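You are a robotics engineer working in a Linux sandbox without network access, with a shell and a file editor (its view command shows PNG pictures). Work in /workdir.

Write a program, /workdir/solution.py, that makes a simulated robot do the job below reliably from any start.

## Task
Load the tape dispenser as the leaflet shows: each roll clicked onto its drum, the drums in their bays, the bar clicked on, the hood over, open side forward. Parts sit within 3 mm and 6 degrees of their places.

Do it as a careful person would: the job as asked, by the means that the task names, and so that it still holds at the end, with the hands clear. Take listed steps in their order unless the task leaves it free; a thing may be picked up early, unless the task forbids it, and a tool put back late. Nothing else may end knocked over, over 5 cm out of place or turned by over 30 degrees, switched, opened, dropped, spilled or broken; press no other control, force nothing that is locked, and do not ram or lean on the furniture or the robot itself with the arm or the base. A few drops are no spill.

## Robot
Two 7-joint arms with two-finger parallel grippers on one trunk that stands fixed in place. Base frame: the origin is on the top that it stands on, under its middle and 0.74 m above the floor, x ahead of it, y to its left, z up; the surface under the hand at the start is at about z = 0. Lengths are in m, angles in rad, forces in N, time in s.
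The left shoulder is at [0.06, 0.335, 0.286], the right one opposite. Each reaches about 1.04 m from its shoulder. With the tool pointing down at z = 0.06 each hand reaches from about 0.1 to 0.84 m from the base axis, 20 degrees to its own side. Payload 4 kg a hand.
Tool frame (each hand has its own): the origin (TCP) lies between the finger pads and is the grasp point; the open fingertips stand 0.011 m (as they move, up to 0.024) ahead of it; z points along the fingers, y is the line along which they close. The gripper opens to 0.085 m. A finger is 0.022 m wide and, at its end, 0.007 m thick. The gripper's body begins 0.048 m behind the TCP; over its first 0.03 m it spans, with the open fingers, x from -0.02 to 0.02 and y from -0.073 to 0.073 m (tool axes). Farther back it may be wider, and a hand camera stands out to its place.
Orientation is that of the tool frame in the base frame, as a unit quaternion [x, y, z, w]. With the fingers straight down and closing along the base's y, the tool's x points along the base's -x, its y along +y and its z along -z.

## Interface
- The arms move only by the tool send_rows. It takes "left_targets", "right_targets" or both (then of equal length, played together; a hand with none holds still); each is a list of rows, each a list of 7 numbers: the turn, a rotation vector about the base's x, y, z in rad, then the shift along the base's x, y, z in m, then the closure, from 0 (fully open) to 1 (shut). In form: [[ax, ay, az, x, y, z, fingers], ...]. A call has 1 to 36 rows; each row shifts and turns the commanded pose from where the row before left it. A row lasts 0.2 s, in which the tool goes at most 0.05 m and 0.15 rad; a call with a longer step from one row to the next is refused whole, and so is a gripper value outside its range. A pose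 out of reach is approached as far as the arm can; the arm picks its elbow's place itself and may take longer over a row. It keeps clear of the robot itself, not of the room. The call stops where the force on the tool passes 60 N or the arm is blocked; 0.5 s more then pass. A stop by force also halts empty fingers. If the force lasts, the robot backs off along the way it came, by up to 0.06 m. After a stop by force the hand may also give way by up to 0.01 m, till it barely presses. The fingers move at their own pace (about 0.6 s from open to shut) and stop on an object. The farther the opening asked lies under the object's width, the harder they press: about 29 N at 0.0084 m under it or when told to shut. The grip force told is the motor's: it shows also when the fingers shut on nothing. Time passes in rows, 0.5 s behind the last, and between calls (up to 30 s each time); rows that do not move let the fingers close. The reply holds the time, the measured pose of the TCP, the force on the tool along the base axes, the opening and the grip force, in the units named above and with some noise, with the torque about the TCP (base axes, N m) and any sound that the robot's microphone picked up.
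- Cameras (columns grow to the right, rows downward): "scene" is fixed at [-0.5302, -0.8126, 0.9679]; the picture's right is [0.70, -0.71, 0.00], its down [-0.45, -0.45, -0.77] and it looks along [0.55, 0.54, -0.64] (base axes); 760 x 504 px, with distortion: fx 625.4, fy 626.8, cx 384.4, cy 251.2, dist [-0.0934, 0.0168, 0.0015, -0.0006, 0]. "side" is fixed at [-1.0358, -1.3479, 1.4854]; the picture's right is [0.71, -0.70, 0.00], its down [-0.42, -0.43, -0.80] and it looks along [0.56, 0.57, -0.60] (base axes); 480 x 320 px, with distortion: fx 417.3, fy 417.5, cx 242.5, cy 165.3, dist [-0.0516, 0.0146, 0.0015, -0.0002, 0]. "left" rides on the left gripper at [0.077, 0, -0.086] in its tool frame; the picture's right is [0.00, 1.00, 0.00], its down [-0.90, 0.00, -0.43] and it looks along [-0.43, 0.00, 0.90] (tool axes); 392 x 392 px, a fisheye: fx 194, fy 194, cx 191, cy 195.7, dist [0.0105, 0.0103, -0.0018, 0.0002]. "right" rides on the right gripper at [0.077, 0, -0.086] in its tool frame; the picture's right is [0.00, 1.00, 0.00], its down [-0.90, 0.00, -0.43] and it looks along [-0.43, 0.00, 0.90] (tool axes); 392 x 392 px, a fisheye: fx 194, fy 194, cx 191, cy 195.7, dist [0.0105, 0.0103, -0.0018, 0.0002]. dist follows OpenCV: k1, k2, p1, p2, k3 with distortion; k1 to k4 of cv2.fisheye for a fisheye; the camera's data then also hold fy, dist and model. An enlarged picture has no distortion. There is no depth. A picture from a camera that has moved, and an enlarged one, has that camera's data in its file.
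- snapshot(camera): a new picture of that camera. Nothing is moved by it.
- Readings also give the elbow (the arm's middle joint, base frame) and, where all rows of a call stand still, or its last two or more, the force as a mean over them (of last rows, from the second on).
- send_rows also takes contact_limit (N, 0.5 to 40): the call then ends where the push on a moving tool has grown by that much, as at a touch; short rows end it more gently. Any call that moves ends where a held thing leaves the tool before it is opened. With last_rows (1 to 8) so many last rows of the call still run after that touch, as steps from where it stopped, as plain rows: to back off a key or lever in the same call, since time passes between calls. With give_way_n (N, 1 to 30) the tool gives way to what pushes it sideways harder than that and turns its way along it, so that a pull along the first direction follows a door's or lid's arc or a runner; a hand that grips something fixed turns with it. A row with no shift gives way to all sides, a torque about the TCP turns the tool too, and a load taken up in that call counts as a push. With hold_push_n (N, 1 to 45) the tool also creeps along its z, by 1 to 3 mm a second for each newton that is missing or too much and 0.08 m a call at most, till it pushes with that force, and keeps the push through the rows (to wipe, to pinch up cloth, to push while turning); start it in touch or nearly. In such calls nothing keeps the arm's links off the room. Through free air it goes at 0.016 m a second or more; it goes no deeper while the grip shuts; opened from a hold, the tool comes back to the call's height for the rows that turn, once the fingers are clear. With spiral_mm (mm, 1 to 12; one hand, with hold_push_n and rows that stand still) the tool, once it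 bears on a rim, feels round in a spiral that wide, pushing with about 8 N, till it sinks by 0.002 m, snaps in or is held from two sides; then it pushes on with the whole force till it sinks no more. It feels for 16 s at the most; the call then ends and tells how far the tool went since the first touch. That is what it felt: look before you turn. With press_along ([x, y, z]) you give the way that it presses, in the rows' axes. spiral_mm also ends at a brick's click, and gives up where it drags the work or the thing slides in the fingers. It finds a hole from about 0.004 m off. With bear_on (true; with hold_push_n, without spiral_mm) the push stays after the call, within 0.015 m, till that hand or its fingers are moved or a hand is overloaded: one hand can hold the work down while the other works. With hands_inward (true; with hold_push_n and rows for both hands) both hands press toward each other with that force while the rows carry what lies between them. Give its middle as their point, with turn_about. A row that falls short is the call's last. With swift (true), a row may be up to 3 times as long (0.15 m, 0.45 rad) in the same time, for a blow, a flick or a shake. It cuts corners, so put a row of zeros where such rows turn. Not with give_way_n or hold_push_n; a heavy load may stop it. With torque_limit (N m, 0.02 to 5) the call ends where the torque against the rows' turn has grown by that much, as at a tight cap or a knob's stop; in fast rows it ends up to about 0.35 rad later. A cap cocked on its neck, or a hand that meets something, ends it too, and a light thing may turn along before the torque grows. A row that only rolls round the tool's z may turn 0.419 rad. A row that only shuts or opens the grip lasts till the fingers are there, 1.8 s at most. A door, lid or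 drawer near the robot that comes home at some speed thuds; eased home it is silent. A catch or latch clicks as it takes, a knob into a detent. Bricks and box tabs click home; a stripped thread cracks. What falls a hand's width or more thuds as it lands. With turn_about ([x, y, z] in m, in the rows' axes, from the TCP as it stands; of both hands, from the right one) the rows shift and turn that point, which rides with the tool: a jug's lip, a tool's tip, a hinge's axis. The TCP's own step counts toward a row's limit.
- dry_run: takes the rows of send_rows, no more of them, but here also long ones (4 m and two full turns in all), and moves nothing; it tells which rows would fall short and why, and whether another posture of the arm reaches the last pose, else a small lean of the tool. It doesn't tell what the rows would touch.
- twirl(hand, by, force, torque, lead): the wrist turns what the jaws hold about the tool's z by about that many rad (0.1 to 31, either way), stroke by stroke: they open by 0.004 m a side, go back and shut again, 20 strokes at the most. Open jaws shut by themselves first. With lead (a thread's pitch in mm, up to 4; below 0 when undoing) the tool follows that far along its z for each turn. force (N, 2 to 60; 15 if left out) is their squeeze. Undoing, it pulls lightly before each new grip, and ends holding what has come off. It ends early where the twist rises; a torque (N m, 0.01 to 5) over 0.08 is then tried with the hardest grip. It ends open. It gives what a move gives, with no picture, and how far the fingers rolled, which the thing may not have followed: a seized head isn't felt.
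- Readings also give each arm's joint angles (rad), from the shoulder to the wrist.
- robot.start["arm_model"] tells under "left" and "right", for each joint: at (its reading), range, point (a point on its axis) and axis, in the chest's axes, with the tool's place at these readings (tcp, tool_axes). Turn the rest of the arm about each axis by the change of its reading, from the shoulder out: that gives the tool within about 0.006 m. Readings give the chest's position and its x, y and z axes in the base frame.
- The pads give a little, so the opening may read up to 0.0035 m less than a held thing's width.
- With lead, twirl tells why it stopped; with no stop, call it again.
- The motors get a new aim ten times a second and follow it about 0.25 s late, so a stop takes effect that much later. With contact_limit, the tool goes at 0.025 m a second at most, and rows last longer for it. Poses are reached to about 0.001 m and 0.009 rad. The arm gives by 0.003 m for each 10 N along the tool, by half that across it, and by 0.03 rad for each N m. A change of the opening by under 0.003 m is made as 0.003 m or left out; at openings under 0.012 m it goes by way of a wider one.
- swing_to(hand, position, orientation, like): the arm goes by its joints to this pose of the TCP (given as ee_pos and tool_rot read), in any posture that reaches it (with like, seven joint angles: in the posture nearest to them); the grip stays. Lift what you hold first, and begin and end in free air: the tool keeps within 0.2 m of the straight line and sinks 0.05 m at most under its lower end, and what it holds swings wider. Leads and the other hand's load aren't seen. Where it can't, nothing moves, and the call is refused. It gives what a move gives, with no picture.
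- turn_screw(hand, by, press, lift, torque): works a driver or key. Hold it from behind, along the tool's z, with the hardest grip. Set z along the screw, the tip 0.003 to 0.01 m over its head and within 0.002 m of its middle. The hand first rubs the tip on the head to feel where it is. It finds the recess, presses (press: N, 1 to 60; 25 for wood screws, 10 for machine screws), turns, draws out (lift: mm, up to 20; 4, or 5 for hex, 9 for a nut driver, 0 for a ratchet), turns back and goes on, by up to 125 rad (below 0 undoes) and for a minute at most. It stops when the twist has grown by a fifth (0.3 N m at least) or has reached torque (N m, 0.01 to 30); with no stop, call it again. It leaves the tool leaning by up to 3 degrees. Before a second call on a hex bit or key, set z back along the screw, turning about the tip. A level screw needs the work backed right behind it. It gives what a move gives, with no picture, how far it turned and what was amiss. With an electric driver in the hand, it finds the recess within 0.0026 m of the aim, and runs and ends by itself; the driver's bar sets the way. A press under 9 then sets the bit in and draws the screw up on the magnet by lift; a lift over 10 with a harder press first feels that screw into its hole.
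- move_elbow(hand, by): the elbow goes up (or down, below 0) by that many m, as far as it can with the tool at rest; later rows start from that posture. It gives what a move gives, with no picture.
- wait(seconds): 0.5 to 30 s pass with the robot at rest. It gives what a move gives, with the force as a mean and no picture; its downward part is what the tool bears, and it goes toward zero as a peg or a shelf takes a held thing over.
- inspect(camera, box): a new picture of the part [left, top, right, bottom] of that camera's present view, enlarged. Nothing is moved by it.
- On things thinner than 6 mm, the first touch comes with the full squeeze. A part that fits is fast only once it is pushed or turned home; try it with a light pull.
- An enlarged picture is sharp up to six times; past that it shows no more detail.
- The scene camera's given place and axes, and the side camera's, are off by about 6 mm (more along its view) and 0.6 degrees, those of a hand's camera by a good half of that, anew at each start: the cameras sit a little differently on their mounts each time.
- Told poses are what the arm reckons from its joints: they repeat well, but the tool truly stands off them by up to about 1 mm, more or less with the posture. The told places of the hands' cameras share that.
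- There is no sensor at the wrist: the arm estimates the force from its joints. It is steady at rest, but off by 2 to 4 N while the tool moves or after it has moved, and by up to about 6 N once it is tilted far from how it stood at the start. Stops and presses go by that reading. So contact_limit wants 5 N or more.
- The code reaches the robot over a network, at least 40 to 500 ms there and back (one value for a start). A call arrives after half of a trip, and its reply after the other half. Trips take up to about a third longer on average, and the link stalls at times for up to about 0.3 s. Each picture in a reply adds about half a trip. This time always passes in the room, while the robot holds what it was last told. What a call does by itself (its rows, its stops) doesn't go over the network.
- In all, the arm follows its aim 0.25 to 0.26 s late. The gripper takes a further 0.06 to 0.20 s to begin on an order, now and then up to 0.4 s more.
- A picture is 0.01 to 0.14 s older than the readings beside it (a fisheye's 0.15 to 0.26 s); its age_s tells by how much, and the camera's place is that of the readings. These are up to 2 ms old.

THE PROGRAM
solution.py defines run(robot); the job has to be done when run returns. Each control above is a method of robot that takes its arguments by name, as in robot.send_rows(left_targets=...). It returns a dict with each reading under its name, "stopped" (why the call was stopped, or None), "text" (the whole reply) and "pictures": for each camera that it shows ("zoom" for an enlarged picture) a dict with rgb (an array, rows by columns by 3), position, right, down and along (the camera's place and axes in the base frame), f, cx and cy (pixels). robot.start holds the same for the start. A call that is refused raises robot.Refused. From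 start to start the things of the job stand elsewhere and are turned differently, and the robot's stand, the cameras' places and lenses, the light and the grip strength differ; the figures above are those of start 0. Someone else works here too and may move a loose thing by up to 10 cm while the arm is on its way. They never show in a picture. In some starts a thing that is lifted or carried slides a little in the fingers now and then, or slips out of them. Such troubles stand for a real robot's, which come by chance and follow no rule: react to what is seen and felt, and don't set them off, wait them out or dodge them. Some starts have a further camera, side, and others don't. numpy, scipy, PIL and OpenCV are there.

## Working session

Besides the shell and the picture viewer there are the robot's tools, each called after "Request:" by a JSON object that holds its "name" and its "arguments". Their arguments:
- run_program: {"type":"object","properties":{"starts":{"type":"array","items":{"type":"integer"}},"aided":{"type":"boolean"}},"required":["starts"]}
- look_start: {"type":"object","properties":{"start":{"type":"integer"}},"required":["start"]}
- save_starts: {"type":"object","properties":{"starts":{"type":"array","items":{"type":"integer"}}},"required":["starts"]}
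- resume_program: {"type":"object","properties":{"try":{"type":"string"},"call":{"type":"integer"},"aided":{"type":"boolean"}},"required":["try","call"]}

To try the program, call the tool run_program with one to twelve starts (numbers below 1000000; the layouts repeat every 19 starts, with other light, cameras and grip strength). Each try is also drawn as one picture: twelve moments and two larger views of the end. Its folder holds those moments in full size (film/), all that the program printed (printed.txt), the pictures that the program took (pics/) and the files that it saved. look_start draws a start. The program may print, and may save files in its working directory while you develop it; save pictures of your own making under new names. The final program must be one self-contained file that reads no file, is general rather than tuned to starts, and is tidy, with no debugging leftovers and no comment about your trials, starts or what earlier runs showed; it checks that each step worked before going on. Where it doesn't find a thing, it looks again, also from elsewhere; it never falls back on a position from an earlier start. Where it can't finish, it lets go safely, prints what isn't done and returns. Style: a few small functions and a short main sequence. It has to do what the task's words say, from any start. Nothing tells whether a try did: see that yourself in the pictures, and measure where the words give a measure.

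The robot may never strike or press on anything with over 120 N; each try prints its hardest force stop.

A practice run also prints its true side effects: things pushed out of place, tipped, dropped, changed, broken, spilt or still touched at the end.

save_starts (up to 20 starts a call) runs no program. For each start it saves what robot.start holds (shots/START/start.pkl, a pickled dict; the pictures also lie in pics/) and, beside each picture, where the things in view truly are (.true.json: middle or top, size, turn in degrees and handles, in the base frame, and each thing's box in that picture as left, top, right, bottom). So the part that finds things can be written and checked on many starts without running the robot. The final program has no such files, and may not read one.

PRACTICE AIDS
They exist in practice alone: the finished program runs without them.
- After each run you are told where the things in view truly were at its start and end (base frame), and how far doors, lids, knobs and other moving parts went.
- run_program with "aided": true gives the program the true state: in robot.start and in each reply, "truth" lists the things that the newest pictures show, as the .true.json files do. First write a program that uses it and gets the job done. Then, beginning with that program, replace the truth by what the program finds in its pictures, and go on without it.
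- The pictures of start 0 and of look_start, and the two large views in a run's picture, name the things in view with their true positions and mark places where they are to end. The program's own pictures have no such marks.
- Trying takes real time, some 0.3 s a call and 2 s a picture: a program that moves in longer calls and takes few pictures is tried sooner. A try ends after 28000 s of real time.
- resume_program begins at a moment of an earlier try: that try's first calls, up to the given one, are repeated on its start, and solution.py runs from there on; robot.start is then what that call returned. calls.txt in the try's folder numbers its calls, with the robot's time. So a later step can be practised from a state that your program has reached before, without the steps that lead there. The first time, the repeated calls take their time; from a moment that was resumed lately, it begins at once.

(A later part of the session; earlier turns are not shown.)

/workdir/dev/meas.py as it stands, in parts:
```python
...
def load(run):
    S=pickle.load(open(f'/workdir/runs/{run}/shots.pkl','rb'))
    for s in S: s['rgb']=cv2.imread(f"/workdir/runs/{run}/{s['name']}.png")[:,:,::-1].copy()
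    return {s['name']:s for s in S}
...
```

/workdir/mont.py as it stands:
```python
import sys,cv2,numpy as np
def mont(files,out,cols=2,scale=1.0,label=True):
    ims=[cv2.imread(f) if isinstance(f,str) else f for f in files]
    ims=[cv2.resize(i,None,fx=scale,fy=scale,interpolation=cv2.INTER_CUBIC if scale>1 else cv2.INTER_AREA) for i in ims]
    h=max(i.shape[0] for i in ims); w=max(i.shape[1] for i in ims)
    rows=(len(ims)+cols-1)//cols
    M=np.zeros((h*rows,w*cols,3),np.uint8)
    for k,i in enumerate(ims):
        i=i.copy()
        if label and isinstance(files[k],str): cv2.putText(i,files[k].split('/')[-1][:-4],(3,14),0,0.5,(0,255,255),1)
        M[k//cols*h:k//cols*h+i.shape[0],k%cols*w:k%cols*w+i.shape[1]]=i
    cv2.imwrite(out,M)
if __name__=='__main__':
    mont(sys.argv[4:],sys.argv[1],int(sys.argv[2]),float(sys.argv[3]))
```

```bash
cd /workdir && cat dev/m2.py dev/m3.py dev/m4.py dev/m5.py dev/e3.py dev/e4.py; ls runs/002_start5 runs/007_start0; python3 - <<'E'
import pickle,numpy as np
d=pickle.load(open('runs/007_start0/survey.pkl','rb'))
for v in d['views']: print(v[0],v[3],v[1]['rgb'].shape,[k for k in v[1] if k!='rgb'])
print(d['start'].keys())
for k,t in d['truth'].items(): print(t)
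print(d['start']['arm_model'])
E
```

```text
from geofit import *
S=load('004_start14'); m=np.load('m14.npy')[:6]
YZ=np.array([[0,0,1,0],[1,0,0,0],[0,1,0,0],[0,0,0,1.]])
def build(g):
    g={k:v/1000 for k,v in g.items()}; G=type('G',(),g); P=[]
    P.append(box(-G.L,G.L,-G.W,G.W,0,G.H))
    for x in (G.d1,G.d2,G.d3): P.append(cyl(x,G.dy,G.dr,G.H-0.001,G.H+1e-5))
    for i,x in enumerate((G.u1,G.u2,G.u3,G.u4)):
        for s in(-1,1):
            P.append(prism([(G.ay+s*y,z) for y,z in[(G.sw,G.H),(G.ub,G.H),(G.ut,G.top),(G.vw,G.top),(G.sw,G.vz)]],x-G.th,x+G.th,YZ))
        P.append(box(x-G.th,x+G.th,G.ay-G.sw,G.ay+G.sw,G.H,G.sz))
        x0,x1=(x-G.web,x+G.web) if i in(1,2) else ((x-G.th,x-G.eweb) if i==0 else (x+G.eweb,x+G.th))
        P.append(box(x0,x1,G.ay-G.sw,G.ay+G.sw,G.sz,G.wz))
    for s in(-1,1):
        P.append(cyl(s*G.px,G.py,G.pr,G.H,G.pz)); P.append(cyl(s*G.px,G.py,G.nr,G.pz,G.nz))
        for y in(G.s1,G.s2): P.append(box(s*G.sx-G.sl,s*G.sx+G.sl,y-G.st,y+G.st,G.H,G.sh))
    return P
g=dict(L=105,W=86,H=14,d1=-61,d2=-12,d3=49,dy=-51,dr=8.5,u1=-82.5,u2=-39.5,u3=15.5,u4=82.5,th=7.5,ay=16.5,sw=5.7,ub=35,ut=17,top=84,vw=10,vz=76,sz=63,web=1,eweb=1,wz=78,px=72,py=-70,pr=6,pz=56,nr=2.7,nz=64,s1=-42,s2=75,sx=90,sl=10,st=2,sh=20)
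sh=[s for n,s in S.items() if n[0]=='d']
g,pose,m=geofit(build,g,['top'],[0.37,-0.01,0,0,0,np.radians(-85.4)],sh,m,True,posefree=(0,1,2,5),show=[0,20,21,23,25,26],Ls=(10,8,6,5,4,3,3,3,2.5))
np.save('m14b.npy',m)
from geofit import *
import sys
S=load('004_start14'); m=np.load('m14b.npy')
XZ=np.array([[1,0,0,0],[0,0,-1,0],[0,1,0,0],[0,0,0,1.]])
def GG(g): return type('G',(),{k:v/1000 for k,v in g.items()})
def drum(g):
    G=GG(g); P=[cyl(0,0,G.sr,0,G.top,step=.002),cyl(0,0,G.hr,G.h0,G.h1,step=.002)]
    for k in range(4):
        T=frame(turn=[0,0,np.pi/4+k*np.pi/2])
        P.append(box(0,G.lr,-G.lw,G.lw,G.h0,G.l1,T,step=.002))
        P.append(prism([(0,G.l1),(G.r,G.l1),(G.r,G.c0),(G.cr,G.s1),(0,G.s1)],-G.t,G.t,T@XZ,step=.002))
    return P
def dg(w): return dict(sr=5,top=26+w,hr=9,h0=10,h1=16+w,lr=44,lw=4,l1=12.5,r=38,c0=12+w,cr=35.5,s1=15.5+w,t=1.5)
sel=lambda p:[s for n,s in S.items() if n.startswith(p)]
geofit(drum,dg(24),[],[0.391,0.314,0.0045,0,0,np.radians(-82)],sel('red'),m,out='../view/a1.png',Ls=(10,8,6,5,4,3,3,3))
geofit(drum,dg(12),[],[0.377,0.415,0.0045,0,0,np.radians(-82)],sel('yel'),m,out='../view/a2.png',Ls=(10,8,6,5,4,3,3,3))
def board(g):
    G=GG(g); P=[box(-G.L,G.L,-G.W,G.W,0,G.H)]
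    for x in(-G.hx,0,G.hx): P.append(cyl(x,0,G.hr,G.H-.001,G.H+.0005,solid=False))
    return P
geofit(board,dict(L=150,W=48,H=14,hx=102,hr=5.5),['H'],[0.391,0.314,0.0005,0,0,np.radians(-82)],sel('board')+sel('red')+sel('yel'),m,out='../view/a0.png')
mr=np.zeros(6)
g,p,mr=geofit(drum,dg(36),list(dg(36)),[0.214,0.11,0.0,0,0,np.radians(-118)],sel('blue'),mr,True,out='../view/a3.png',Ls=(25,20,15,10,8,6,5,4,3,3,3))
geofit(drum,dg(36),[],p,sel('blue'),mr,out='../view/a3.png')
def roll(g):
    G=GG(g); a=cyl(0,0,G.ro,0,G.w,48); b=cyl(0,0,G.ri,-0.0005,G.w+0.0005,48); b[0][:,2]*=-1
    W=[prism([(r*np.cos(t),r*np.sin(t)) for r,t in((G.ri+.0006,a),(G.ro-.0003,a),(G.ro-.0003,a+np.pi/12),(G.ri+.0006,a+np.pi/12))],0.0003,G.w-.0003) for a in np.arange(24)*np.pi/12]
    return [(a[0],None),(b[0][abs(b[0][:,1,2])<.5],None)]+[(w[0][:0],w[1]) for w in W]
import geofit as gf; r0=gf.real; gf.real=lambda E,S:np.ones(len(E),bool)
geofit(roll,dict(ro=45.5,ri=38,w=36),['w'],[0.181,-0.051,0,0,0,0],sel('wide'),mr,out='../view/a4.png',posefree=(0,1))
def bar(g):
    G=GG(g); return [box(-G.L,G.L,-G.W,G.W,0,G.H)]+[cyl(x,0,G.hr,G.H-.001,G.H+.0001,solid=False) for x in(-G.hx,G.hx)]
geofit(bar,dict(L=88,W=8,H=12,hx=72,hr=3.5),[],[0.267,-0.501,0,0,0,np.radians(93)],sel('bar'),mr,out='../view/a0.png')
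gf.real=r0
def hood(g):
    G=GG(g); P=[box(-G.Li,G.Li,-G.W,G.W,G.Hi,G.H),box(-G.Li,G.Li,G.Wi,G.W,0,G.Hi),box(-G.Li,G.Li,-G.W,-G.Wi,G.lip,G.Hi)]
    P=[(p[0],None) for p in P]+[(box(*sorted((s*G.Li,s*G.L)),-G.W,G.W,0,G.H)[0],None) for s in(-1,1)]
    return P+[cyl(G.kx,G.ky,G.fr,G.H,G.fz),cyl(G.kx,G.ky,G.kr,G.fz,G.kz)]
geofit(hood,dict(L=92,Li=89,W=55,Wi=52,H=111,Hi=108,lip=82,kx=0,ky=0,fr=11,fz=114,kr=9,kz=133),[],[0.419,-0.241,0,0,0,np.radians(96)],sel('hood'),mr,out='../view/a5.png',show=[4,6,5])
np.save('m14r.npy',mr)
cv2.imwrite('../view/a.png',np.vstack([cv2.imread(f'../view/a{i}.png') for i in(1,3,5)]))
from geofit import *
S=load('005_start5'); ims=[]
a=np.linspace(0,2*np.pi,60)
for n in('a10','s10'):
    s=S[n]; im=cv2.resize(s['rgb'][:,:,::-1],None,fx=2,fy=2,interpolation=cv2.INTER_CUBIC)
    P=np.vstack([np.c_[.33+.0455*np.cos(a),-.03+y+0*a,.268+.0455*np.sin(a)] for y in(-.006,.006)])
    p,R=S['a10']['tool']; print(p,s['position'])
    Q=np.array([[x,y,z] for x in(-.011,.011) for y in(-.0175,.0175) for z in(0.0235,)])@R.T+p
    for u in proj(s,P): cv2.circle(im,tuple((u*2).astype(int)),2,(0,255,0),-1)
    for u in proj(s,Q): cv2.circle(im,tuple((u*2).astype(int)),3,(0,0,255),-1)
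    ims.append(im[:784,:784] if n[0]=='a' else im[100:884,350:1134])
cv2.imwrite('../view/a.png',np.hstack(ims))
from geofit import *
S=load('006_start5'); ims=[]; m=np.zeros(6)
for n in('g25','g0.0','g6.0','g7.0'):
    xr=(-0.055,0.055); im=grid(ortho(S[n],np.array([0.128,0.124,0.012]),np.array([0,-1,0]),np.array([1,0,0]),xr,xr,0.00029,m),xr,xr,0.00029); ims.append(im)
top=np.hstack(ims); ims=[]
for n in('o0_85','o0_0','o1_0'):
    s=S[n]; p,R=s['tool']; xr=(-0.1,0.1) if n[1]=='0' else (-0.07,0.13); yr=(-0.04,0.24)
    im=grid(ortho(s,p,R[:,1] if n[1]=='0' else R[:,0],-R[:,2],xr,yr,0.000395,m),xr,yr,0.000395,0.02); ims.append(np.clip(im.astype(float)**0.7*5.5,0,255).astype(np.uint8))
bot=np.hstack(ims); w=min(top.shape[1],bot.shape[1])
cv2.imwrite('../view/a.png',np.vstack([top[:,:w],bot[:,:w]]))
def rep(b,h,tag,r=None):
    s=b.st; print(tag,'t',s['clock'],np.round(s[h+'_ee_pos'],4),'F',s[h+'_ft_force'],'w',s[h+'_gripper_width'],s[h+'_finger_force'],r and r['stopped'],extra(r) if r else '')
def gr(b,h,w):
    b.grip[h]=float(np.clip(1-w/0.085,0,1)); r=b.upd(b.r.send_rows(**{h+'_targets':[[0,0,0,0,0,0,b.grip[h]]]})); rep(b,h,f'grip{w}',r)
def tr(b,*names):
    r=b.r.snapshot(camera='scene')
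    for t in r['truth']:
        if any(n in t['name'] for n in names): print('   ',t['name'],t['centre'],t['yaw'],t['tilt'],t['foot_top_z'])
def run(robot):
    b=Bot(robot); h='left'
    roll,_=b.thing('narrow'); drum,dy=b.thing('yellow'); d,yaw=b.thing('dispenser'); Rd=Rot.from_euler('z',yaw).as_matrix()
    R=down(0.0); off=R[:,1]*0.04175
    swing(b,h,roll+off+[0,0,0.2],R)
    for w in(0.06,0.045,0.03): gr(b,h,w)
    b.move(h,[*(roll+off)[:2],0.06],R); b.look(h,roll,0.065,'a0')
    r=b.move(h,[*(roll+off)[:2],0.0265],R,contact_limit=6); rep(b,h,'down',r); gr(b,h,0); b.look(h,roll,0.065,'a1')
    b.move(h,[*(roll+off)[:2],0.1],R); rep(b,h,'up'); tr(b,'narrow'); b.look(h,roll+[0,0,0.0735],0.065,'a2')
    R=down(dy+np.pi/2); off=R[:,1]*0.04175
    b.move(h,[*(drum+off)[:2],0.1],R); b.move(h,[*(drum+off)[:2],0.06],R); tr(b,'narrow','yellow'); b.look(h,drum,0.065,'a3')
    r=b.move(h,[*(drum+off)[:2],0.0265+0.017],R,contact_limit=5,step=0.002); rep(b,h,'set',r); tr(b,'narrow','yellow'); b.look(h,drum,0.065,'a4'); b.look(h,drum,0.07,'s4','scene')
    gr(b,h,0.03); tr(b,'narrow','yellow')
    b.move(h,[*(drum+off)[:2],0.08],R); gr(b,h,0.0765); b.move(h,[*drum[:2],0.065],R); b.look(h,drum,0.065,'a5')
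    r=b.move(h,[*drum[:2],0.04],R,contact_limit=5,step=0.002); rep(b,h,'touch',r); tr(b,'narrow','yellow')
    for f in(10,18,28):
        r=b.upd(robot.send_rows(left_targets=[[0,0,0,0,0,0,b.grip[h]]]*5,hold_push_n=f)); rep(b,h,f'push{f}',r); tr(b,'narrow','yellow')
    b.move(h,[*drum[:2],0.08],R); b.look(h,drum,0.065,'a6'); b.look(h,drum,0.07,'s6','scene'); gr(b,h,0.03)
    b.move(h,[*(drum+off)[:2],0.07],R); b.move(h,[*(drum+off)[:2],0.0265+0.015],R); gr(b,h,0)
    b.move(h,[*(drum+off)[:2],0.25],R); tr(b,'narrow','yellow'); b.look(h,drum+[0,0,0.21],0.065,'a7')
    # handover: axis along y, roll centre C
    C=np.array([0.33,-0.03,0.27]); RL=np.column_stack([[-1,0,0],[0,0,-1],[0,-1,0]]).astype(float); print(np.linalg.det(RL))
    pL=C+RL[:,1]*0.04175-RL[:,2]*(0.0265+0.015-0.023)
    swing(b,'right',[0.35,-0.3,0.42],down(0.0))
    swing(b,h,pL,RL); tr(b,'narrow','yellow'); b.look(h,C,0.065,'a8')
    gr(b,'right',0.035); RR=down(0.0)
    swing(b,'right',C+[0,0,0.13],RR); b.look('right',C,0.065,'a9')
    r=b.move('right',C+[0,0,0.033+0.0235],RR,contact_limit=6); rep(b,'right','down',r); b.look('right',C,0.065,'a10');  b.look(h,C,0.16,'s10','scene')
    gr(b,'right',0); rep(b,h,'left'); gr(b,h,0.03); tr(b,'narrow','yellow')
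    r=b.move(h,pL+[0,0.08,0]); swing(b,h,[0.35,0.3,0.35],down(0.0)); h='right'
    b.look(h,C,0.065,'a11')
    bay=np.r_[d[:2],0]+Rd@[-0.060,0.016,0.070]; R=down(yaw+np.pi/2)
    swing(b,h,bay+[0,0,0.0565+0.08],R); b.move(h,bay+[0,0,0.0565+0.03],R); b.look(h,bay,0.07,'a12')
    r=b.move(h,bay+[0,0,0.0565-0.002],R,contact_limit=5,step=0.002); rep(b,h,'set',r); b.look(h,bay,0.07,'a13'); b.look(h,bay,0.14,'s13','scene')
    gr(b,h,0.03); b.move(h,bay+[0,0,0.15],R); b.look(h,bay,0.07,'a14'); tr(b,'narrow','yellow','disp'); print(bay)
def rep(b,h,tag,r=None):
    s=b.st; print(tag,'t',s['clock'],np.round(s[h+'_ee_pos'],4),'F',s[h+'_ft_force'],'w',s[h+'_gripper_width'],s[h+'_finger_force'],r and (r['stopped'] or '')[:60],r and r.get('heard'))
def gr(b,h,w):
    b.grip[h]=float(np.clip(1-w/0.085,0,1)); r=b.upd(b.r.send_rows(**{h+'_targets':[[0,0,0,0,0,0,b.grip[h]]]})); rep(b,h,f'grip{w}',r)
def tr(b,*names):
    r=b.r.snapshot(camera='scene')
    for t in r['truth']:
        if any(n in t['name'] for n in names): print('   ',t['name'],t['centre'],t['yaw'],t['tilt'],t['foot_top_z'])
def run(robot):
    b=Bot(robot); h='left'
    roll,_=b.thing('narrow'); drum,dy=b.thing('yellow'); d,yaw=b.thing('dispenser'); Rd=Rot.from_euler('z',yaw).as_matrix()
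    R=down(0.0); off=R[:,1]*0.0413
    swing(b,h,roll+off+[0,0,0.2],R); gr(b,h,0.025)
    r=b.move(h,[*(roll+off)[:2],0.0265],R); rep(b,h,'down',r); b.look(h,roll,0.065,'g25')
    for w in(0.0,0.004,0.006,0.0075,0.009,0.007):
        gr(b,h,w); b.look(h,roll,0.065,f'g{w*1000:.1f}'); gr(b,h,0.02)
    gr(b,h,0.007)
    b.move(h,[*(roll+off)[:2],0.1],R); rep(b,h,'up'); tr(b,'narrow'); b.look(h,roll+[0,0,0.0735],0.065,'a2')
    R=down(dy+np.pi/2); off=R[:,1]*0.0413
    b.move(h,[*(drum+off)[:2],0.1],R); b.move(h,[*(drum+off)[:2],0.06],R); tr(b,'narrow','yellow'); b.look(h,drum,0.065,'a3')
    r=b.move(h,[*(drum+off)[:2],0.0265+0.019],R,contact_limit=5,step=0.002); rep(b,h,'set',r); tr(b,'narrow','yellow'); b.look(h,drum,0.065,'a4')
    gr(b,h,0.025); tr(b,'narrow','yellow')
    b.move(h,[*(drum+off)[:2],0.08],R); gr(b,h,0.073); b.move(h,[*drum[:2],0.055],R)
    r=b.move(h,[*drum[:2],0.04],R,contact_limit=5,step=0.002); rep(b,h,'touch',r)
    for f in(19,21,23,25,28):
        r=b.upd(robot.send_rows(left_targets=[[0,0,0,0,0,0,b.grip[h]]]*5,hold_push_n=f)); rep(b,h,f'push{f}',r)
        if r.get('heard'): break
    b.move(h,[*drum[:2],0.08],R);b.move(h,[*drum[:2],0.08],R); gr(b,h,0.03)
    b.move(h,[*drum[:2],0.029+0.001+0.0247],R); gr(b,h,0)
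    b.move(h,[*drum[:2],0.25],R); tr(b,'narrow','yellow'); b.look(h,drum+[0,0,0.195],0.065,'a7')
    C=np.array([0.33,-0.03,0.27]); RL=np.column_stack([[-1,0,0],[0,0,-1],[0,-1,0]]).astype(float)
    pL=C-RL[:,2]*(0.0547-0.023)
    swing(b,'right',[0.35,-0.3,0.42],down(0.0))
    swing(b,h,pL,RL); tr(b,'narrow','yellow'); b.look(h,C,0.065,'a8')
    gr(b,'right',0.035); RR=down(0.0)
    swing(b,'right',C+[0,0,0.13],RR); b.look('right',C,0.065,'a9')
    r=b.move('right',C+[0,0,0.033+0.0235],RR,contact_limit=6); rep(b,'right','down',r); b.look('right',C,0.065,'a10');  b.look(h,C,0.16,'s10','scene')
    gr(b,'right',0); rep(b,h,'left'); gr(b,h,0.03); tr(b,'narrow','yellow')
    r=b.move(h,pL+[0,0.08,0]); swing(b,h,[0.35,0.3,0.35],down(0.0)); h='right'
    b.look(h,C,0.065,'a11'); tr(b,'narrow','yellow')
    bay=np.r_[d[:2],0]+Rd@[-0.060,0.016,0.070]; R=down(yaw+np.pi/2,-0.25); g=-R[:,2]*0.0565
    swing(b,h,bay+g+[0,0,0.08],R); b.move(h,bay+g+[0,0,0.03],R); b.look(h,bay,0.07,'a12'); tr(b,'narrow','yellow')
    r=b.move(h,bay+g+[0,0,-0.002],R,contact_limit=5,step=0.002); rep(b,h,'set',r); b.look(h,bay,0.07,'a13')
    gr(b,h,0.03); b.move(h,bay+g+[0,0,0.1],R); b.look(h,bay,0.07,'a14'); tr(b,'narrow','yellow','disp'); print(bay)
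    # gripper outline
    h='left'; p=np.array([0.3,0.1,0.3]); v=unit(p-robot.start['pictures']['scene']['position']); s=unit(np.cross(v,[0,0,1]))
    z=np.cross(v,s); z*=-np.sign(z[2])
    for k,x in enumerate((-v,s,v)):
        R=np.column_stack([x,np.cross(z,x),z]); swing(b,h,p,R)
        for w in((0.085,0.04,0.0) if k!=1 else (0.0,)):
            gr(b,h,w); b.look(h,p-0.08*z,0.125,f'o{k}_{w*1000:.0f}','scene')
            if k==0: b.snap(h,f'f{w*1000:.0f}')
runs/002_start5:
calls.txt
disp.png
drum.png
film
film.png
l.png
l2.png
leaf.png
leaf0.png
leaf1.png
leaf2.png
leaf3.png
leaf4.png
leaf5.png
pics
printed.txt
solution.py

runs/007_start0:
calls.txt
film
film.png
pics
printed.txt
shots.pkl
solution.py
survey.pkl
z.png
scene start (504, 760, 3) ['position', 'right', 'down', 'along', 'f', 'cx', 'cy', 'fy', 'dist', 'model', 'age_s']
right start (392, 392, 3) ['position', 'right', 'down', 'along', 'f', 'cx', 'cy', 'fy', 'dist', 'model', 'age_s']
left start (392, 392, 3) ['position', 'right', 'down', 'along', 'f', 'cx', 'cy', 'fy', 'dist', 'model', 'age_s']
side start (320, 480, 3) ['position', 'right', 'down', 'along', 'f', 'cx', 'cy', 'fy', 'dist', 'model', 'age_s']
left survey (392, 392, 3) ['position', 'right', 'down', 'along', 'f', 'cx', 'cy', 'fy', 'dist', 'model', 'age_s']
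right survey (392, 392, 3) ['position', 'right', 'down', 'along', 'f', 'cx', 'cy', 'fy', 'dist', 'model', 'age_s']
left survey (392, 392, 3) ['position', 'right', 'down', 'along', 'f', 'cx', 'cy', 'fy', 'dist', 'model', 'age_s']
right survey (392, 392, 3) ['position', 'right', 'down', 'along', 'f', 'cx', 'cy', 'fy', 'dist', 'model', 'age_s']
left survey (392, 392, 3) ['position', 'right', 'down', 'along', 'f', 'cx', 'cy', 'fy', 'dist', 'model', 'age_s']
right survey (392, 392, 3) ['position', 'right', 'down', 'along', 'f', 'cx', 'cy', 'fy', 'dist', 'model', 'age_s']
left bench tape dispenser (392, 392, 3) ['position', 'right', 'down', 'along', 'f', 'cx', 'cy', 'age_s']
left yellow drum (392, 392, 3) ['position', 'right', 'down', 'along', 'f', 'cx', 'cy', 'age_s']
left red drum (392, 392, 3) ['position', 'right', 'down', 'along', 'f', 'cx', 'cy', 'age_s']
left blue drum (392, 392, 3) ['position', 'right', 'down', 'along', 'f', 'cx', 'cy', 'age_s']
right clear dust hood (392, 392, 3) ['position', 'right', 'down', 'along', 'f', 'cx', 'cy', 'age_s']
left medium tape roll (392, 392, 3) ['position', 'right', 'down', 'along', 'f', 'cx', 'cy', 'age_s']
right wide tape roll (392, 392, 3) ['position', 'right', 'down', 'along', 'f', 'cx', 'cy', 'age_s']
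right tape rest bar (392, 392, 3) ['position', 'right', 'down', 'along', 'f', 'cx', 'cy', 'age_s']
left loading board (392, 392, 3) ['position', 'right', 'down', 'along', 'f', 'cx', 'cy', 'age_s']
dict_keys(['stopped', 'text', 'clock', 'left_ee_pos', 'left_tool_rot', 'left_ft_force', 'left_moment', 'left_gripper_width', 'left_finger_force', 'left_joint angles', 'left_elbow', 'right_ee_pos', 'right_tool_rot', 'right_ft_force', 'right_moment', 'right_gripper_width', 'right_finger_force', 'right_joint angles', 'right_elbow', 'chest position', 'chest axes', 'truth', 'arm_model'])
{'name': 'bench tape dispenser', 'centre': [0.244, -0.004, 0.042], 'size': [0.21, 0.172, 0.084], 'yaw': 168.0, 'tilt': 0, 'foot_top_z': [0.0, 0.084]}
{'name': 'yellow drum', 'centre': [0.416, 0.412, 0.023], 'size': [0.068, 0.068, 0.038], 'yaw': -105.0, 'tilt': 0, 'foot_top_z': [0.004, 0.042]}
{'name': 'red drum', 'centre': [0.389, 0.314, 0.029], 'size': [0.068, 0.068, 0.05], 'yaw': -105.0, 'tilt': 0, 'foot_top_z': [0.004, 0.054]}
{'name': 'blue drum', 'centre': [0.362, 0.216, 0.035], 'size': [0.068, 0.068, 0.062], 'yaw': -105.0, 'tilt': 0, 'foot_top_z': [0.004, 0.066]}
{'name': 'clear dust hood', 'centre': [0.394, -0.314, 0.068], 'size': [0.184, 0.11, 0.135], 'yaw': -96.0, 'tilt': 0, 'foot_top_z': [0.0, 0.135]}
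{'name': 'narrow tape roll', 'centre': [0.22, 0.457, 0.006], 'size': [0.091, 0.091, 0.012], 'yaw': -78.0, 'tilt': 0, 'foot_top_z': [0.0, 0.012]}
{'name': 'medium tape roll', 'centre': [0.194, 0.219, 0.012], 'size': [0.091, 0.091, 0.024], 'yaw': 33.0, 'tilt': 0, 'foot_top_z': [0.0, 0.024]}
{'name': 'wide tape roll', 'centre': [0.167, -0.235, 0.018], 'size': [0.091, 0.091, 0.036], 'yaw': -107.0, 'tilt': 0, 'foot_top_z': [0.0, 0.036]}
{'name': 'tape rest bar', 'centre': [0.168, -0.464, 0.006], 'size': [0.176, 0.016, 0.012], 'yaw': -44.0, 'tilt': 0, 'foot_top_z': [0.0, 0.012]}
{'name': 'leaflet', 'centre': [0.603, 0.048, 0.133], 'size': [0.42, 0.193, 0.265], 'yaw': -93.0, 'tilt': 0, 'foot_top_z': [0.0, 0.265]}
{'name': 'loading board', 'centre': [0.389, 0.314, 0.007], 'size': [0.3, 0.096, 0.014], 'yaw': -105.0, 'tilt': 0, 'foot_top_z': [0.0, 0.014]}
{'left': {'at': [0.06213, 0.35744, -0.55083, 1.59977, 0.19635, 1.23988, 2.49163], 'range': [[-3.05433, 3.05433], [-2.19911, 2.19911], [-3.05433, 3.05433], [0.03491, 2.53073], [-3.05433, 3.05433], [-2.04204, 2.04204], [-3.05433, 3.05433]], 'point': [[0.06, 0.33, -0.1283], [0.0603, 0.3354, 0.0], [0.1342, 0.3372, 0.1971], [0.2042, 0.3274, 0.3954], [0.3579, 0.2031, 0.3288], [0.4376, 0.1425, 0.2943], [0.4376, 0.1426, 0.1269]], 'axis': [[0.0, 0.0, -1.0], [0.062, 0.9981, 0.0], [0.3492, -0.0217, 0.9368], [0.5422, 0.82, -0.1831], [0.7538, -0.571, -0.3252], [0.6042, 0.7968, 0.0014], [0.0006, 0.0013, -1.0]], 'slides': [False, False, False, False, False, False, False], 'tcp': [0.4377, 0.1428, -0.0152], 'tool_axes': [[-1.0, -0.0012, -0.0006], [-0.0012, 1.0, 0.0013], [0.0006, 0.0013, -1.0]]}, 'right': {'at': [-0.75817, 0.57282, -1.44182, 1.49924, 0.56793, 1.5598, 2.47592], 'range': [[-3.05433, 3.05433], [-2.19911, 2.19911], [-3.05433, 3.05433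], [0.03491, 2.53073], [-3.05433, 3.05433], [-2.04204, 2.04204], [-3.05433, 3.05433]], 'point': [[0.06, -0.33, -0.1283], [0.0563, -0.3339, 0.0], [0.1347, -0.4169, 0.1768], [0.2142, -0.4911, 0.3571], [0.3749, -0.3582, 0.3585], [0.4581, -0.2926, 0.3575], [0.4582, -0.2924, 0.1901]], 'axis': [[0.0, 0.0, 1.0], [0.6876, 0.7261, 0.0], [-0.3935, 0.3727, -0.8404], [-0.5167, 0.6664, 0.5375], [-0.7866, -0.6174, 0.0094], [-0.6174, 0.7866, -0.0004], [-0.0015, -0.0007, 1.0]], 'slides': [False, False, False, False, False, False, False], 'tcp': [0.4584, -0.2923, 0.048], 'tool_axes': [[-1.0, 0.0002, -0.0015], [0.0002, 1.0, 0.0007], [0.0015, 0.0007, -1.0]]}}
```

View /workdir/start0/pics/000_scene.png

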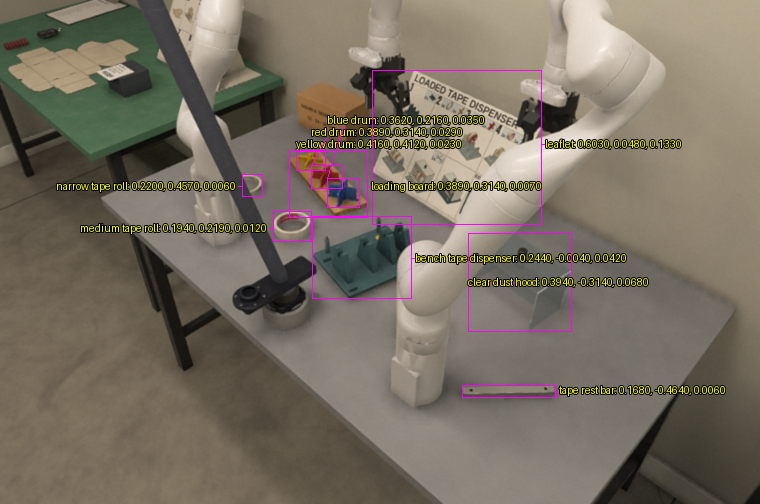

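```bash
cd /workdir && python3 mont.py view/a.png 3 1.3 runs/002_start5/leaf[0-5].png && python3 - <<'E'
import pickle,numpy as np,cv2
from mont import mont
for s in (0,7,15):
    d=pickle.load(open(f'runs/007_start{s}/survey.pkl','rb'))
    V=[v for v in d['views'] if v[3]!='start' or v[0] in('left','right')]
    mont([v[1]['rgb'][:,:,::-1].copy() for v in V],f'view/s{s}.png',5,0.9)
E
```

```text
(no output)
```

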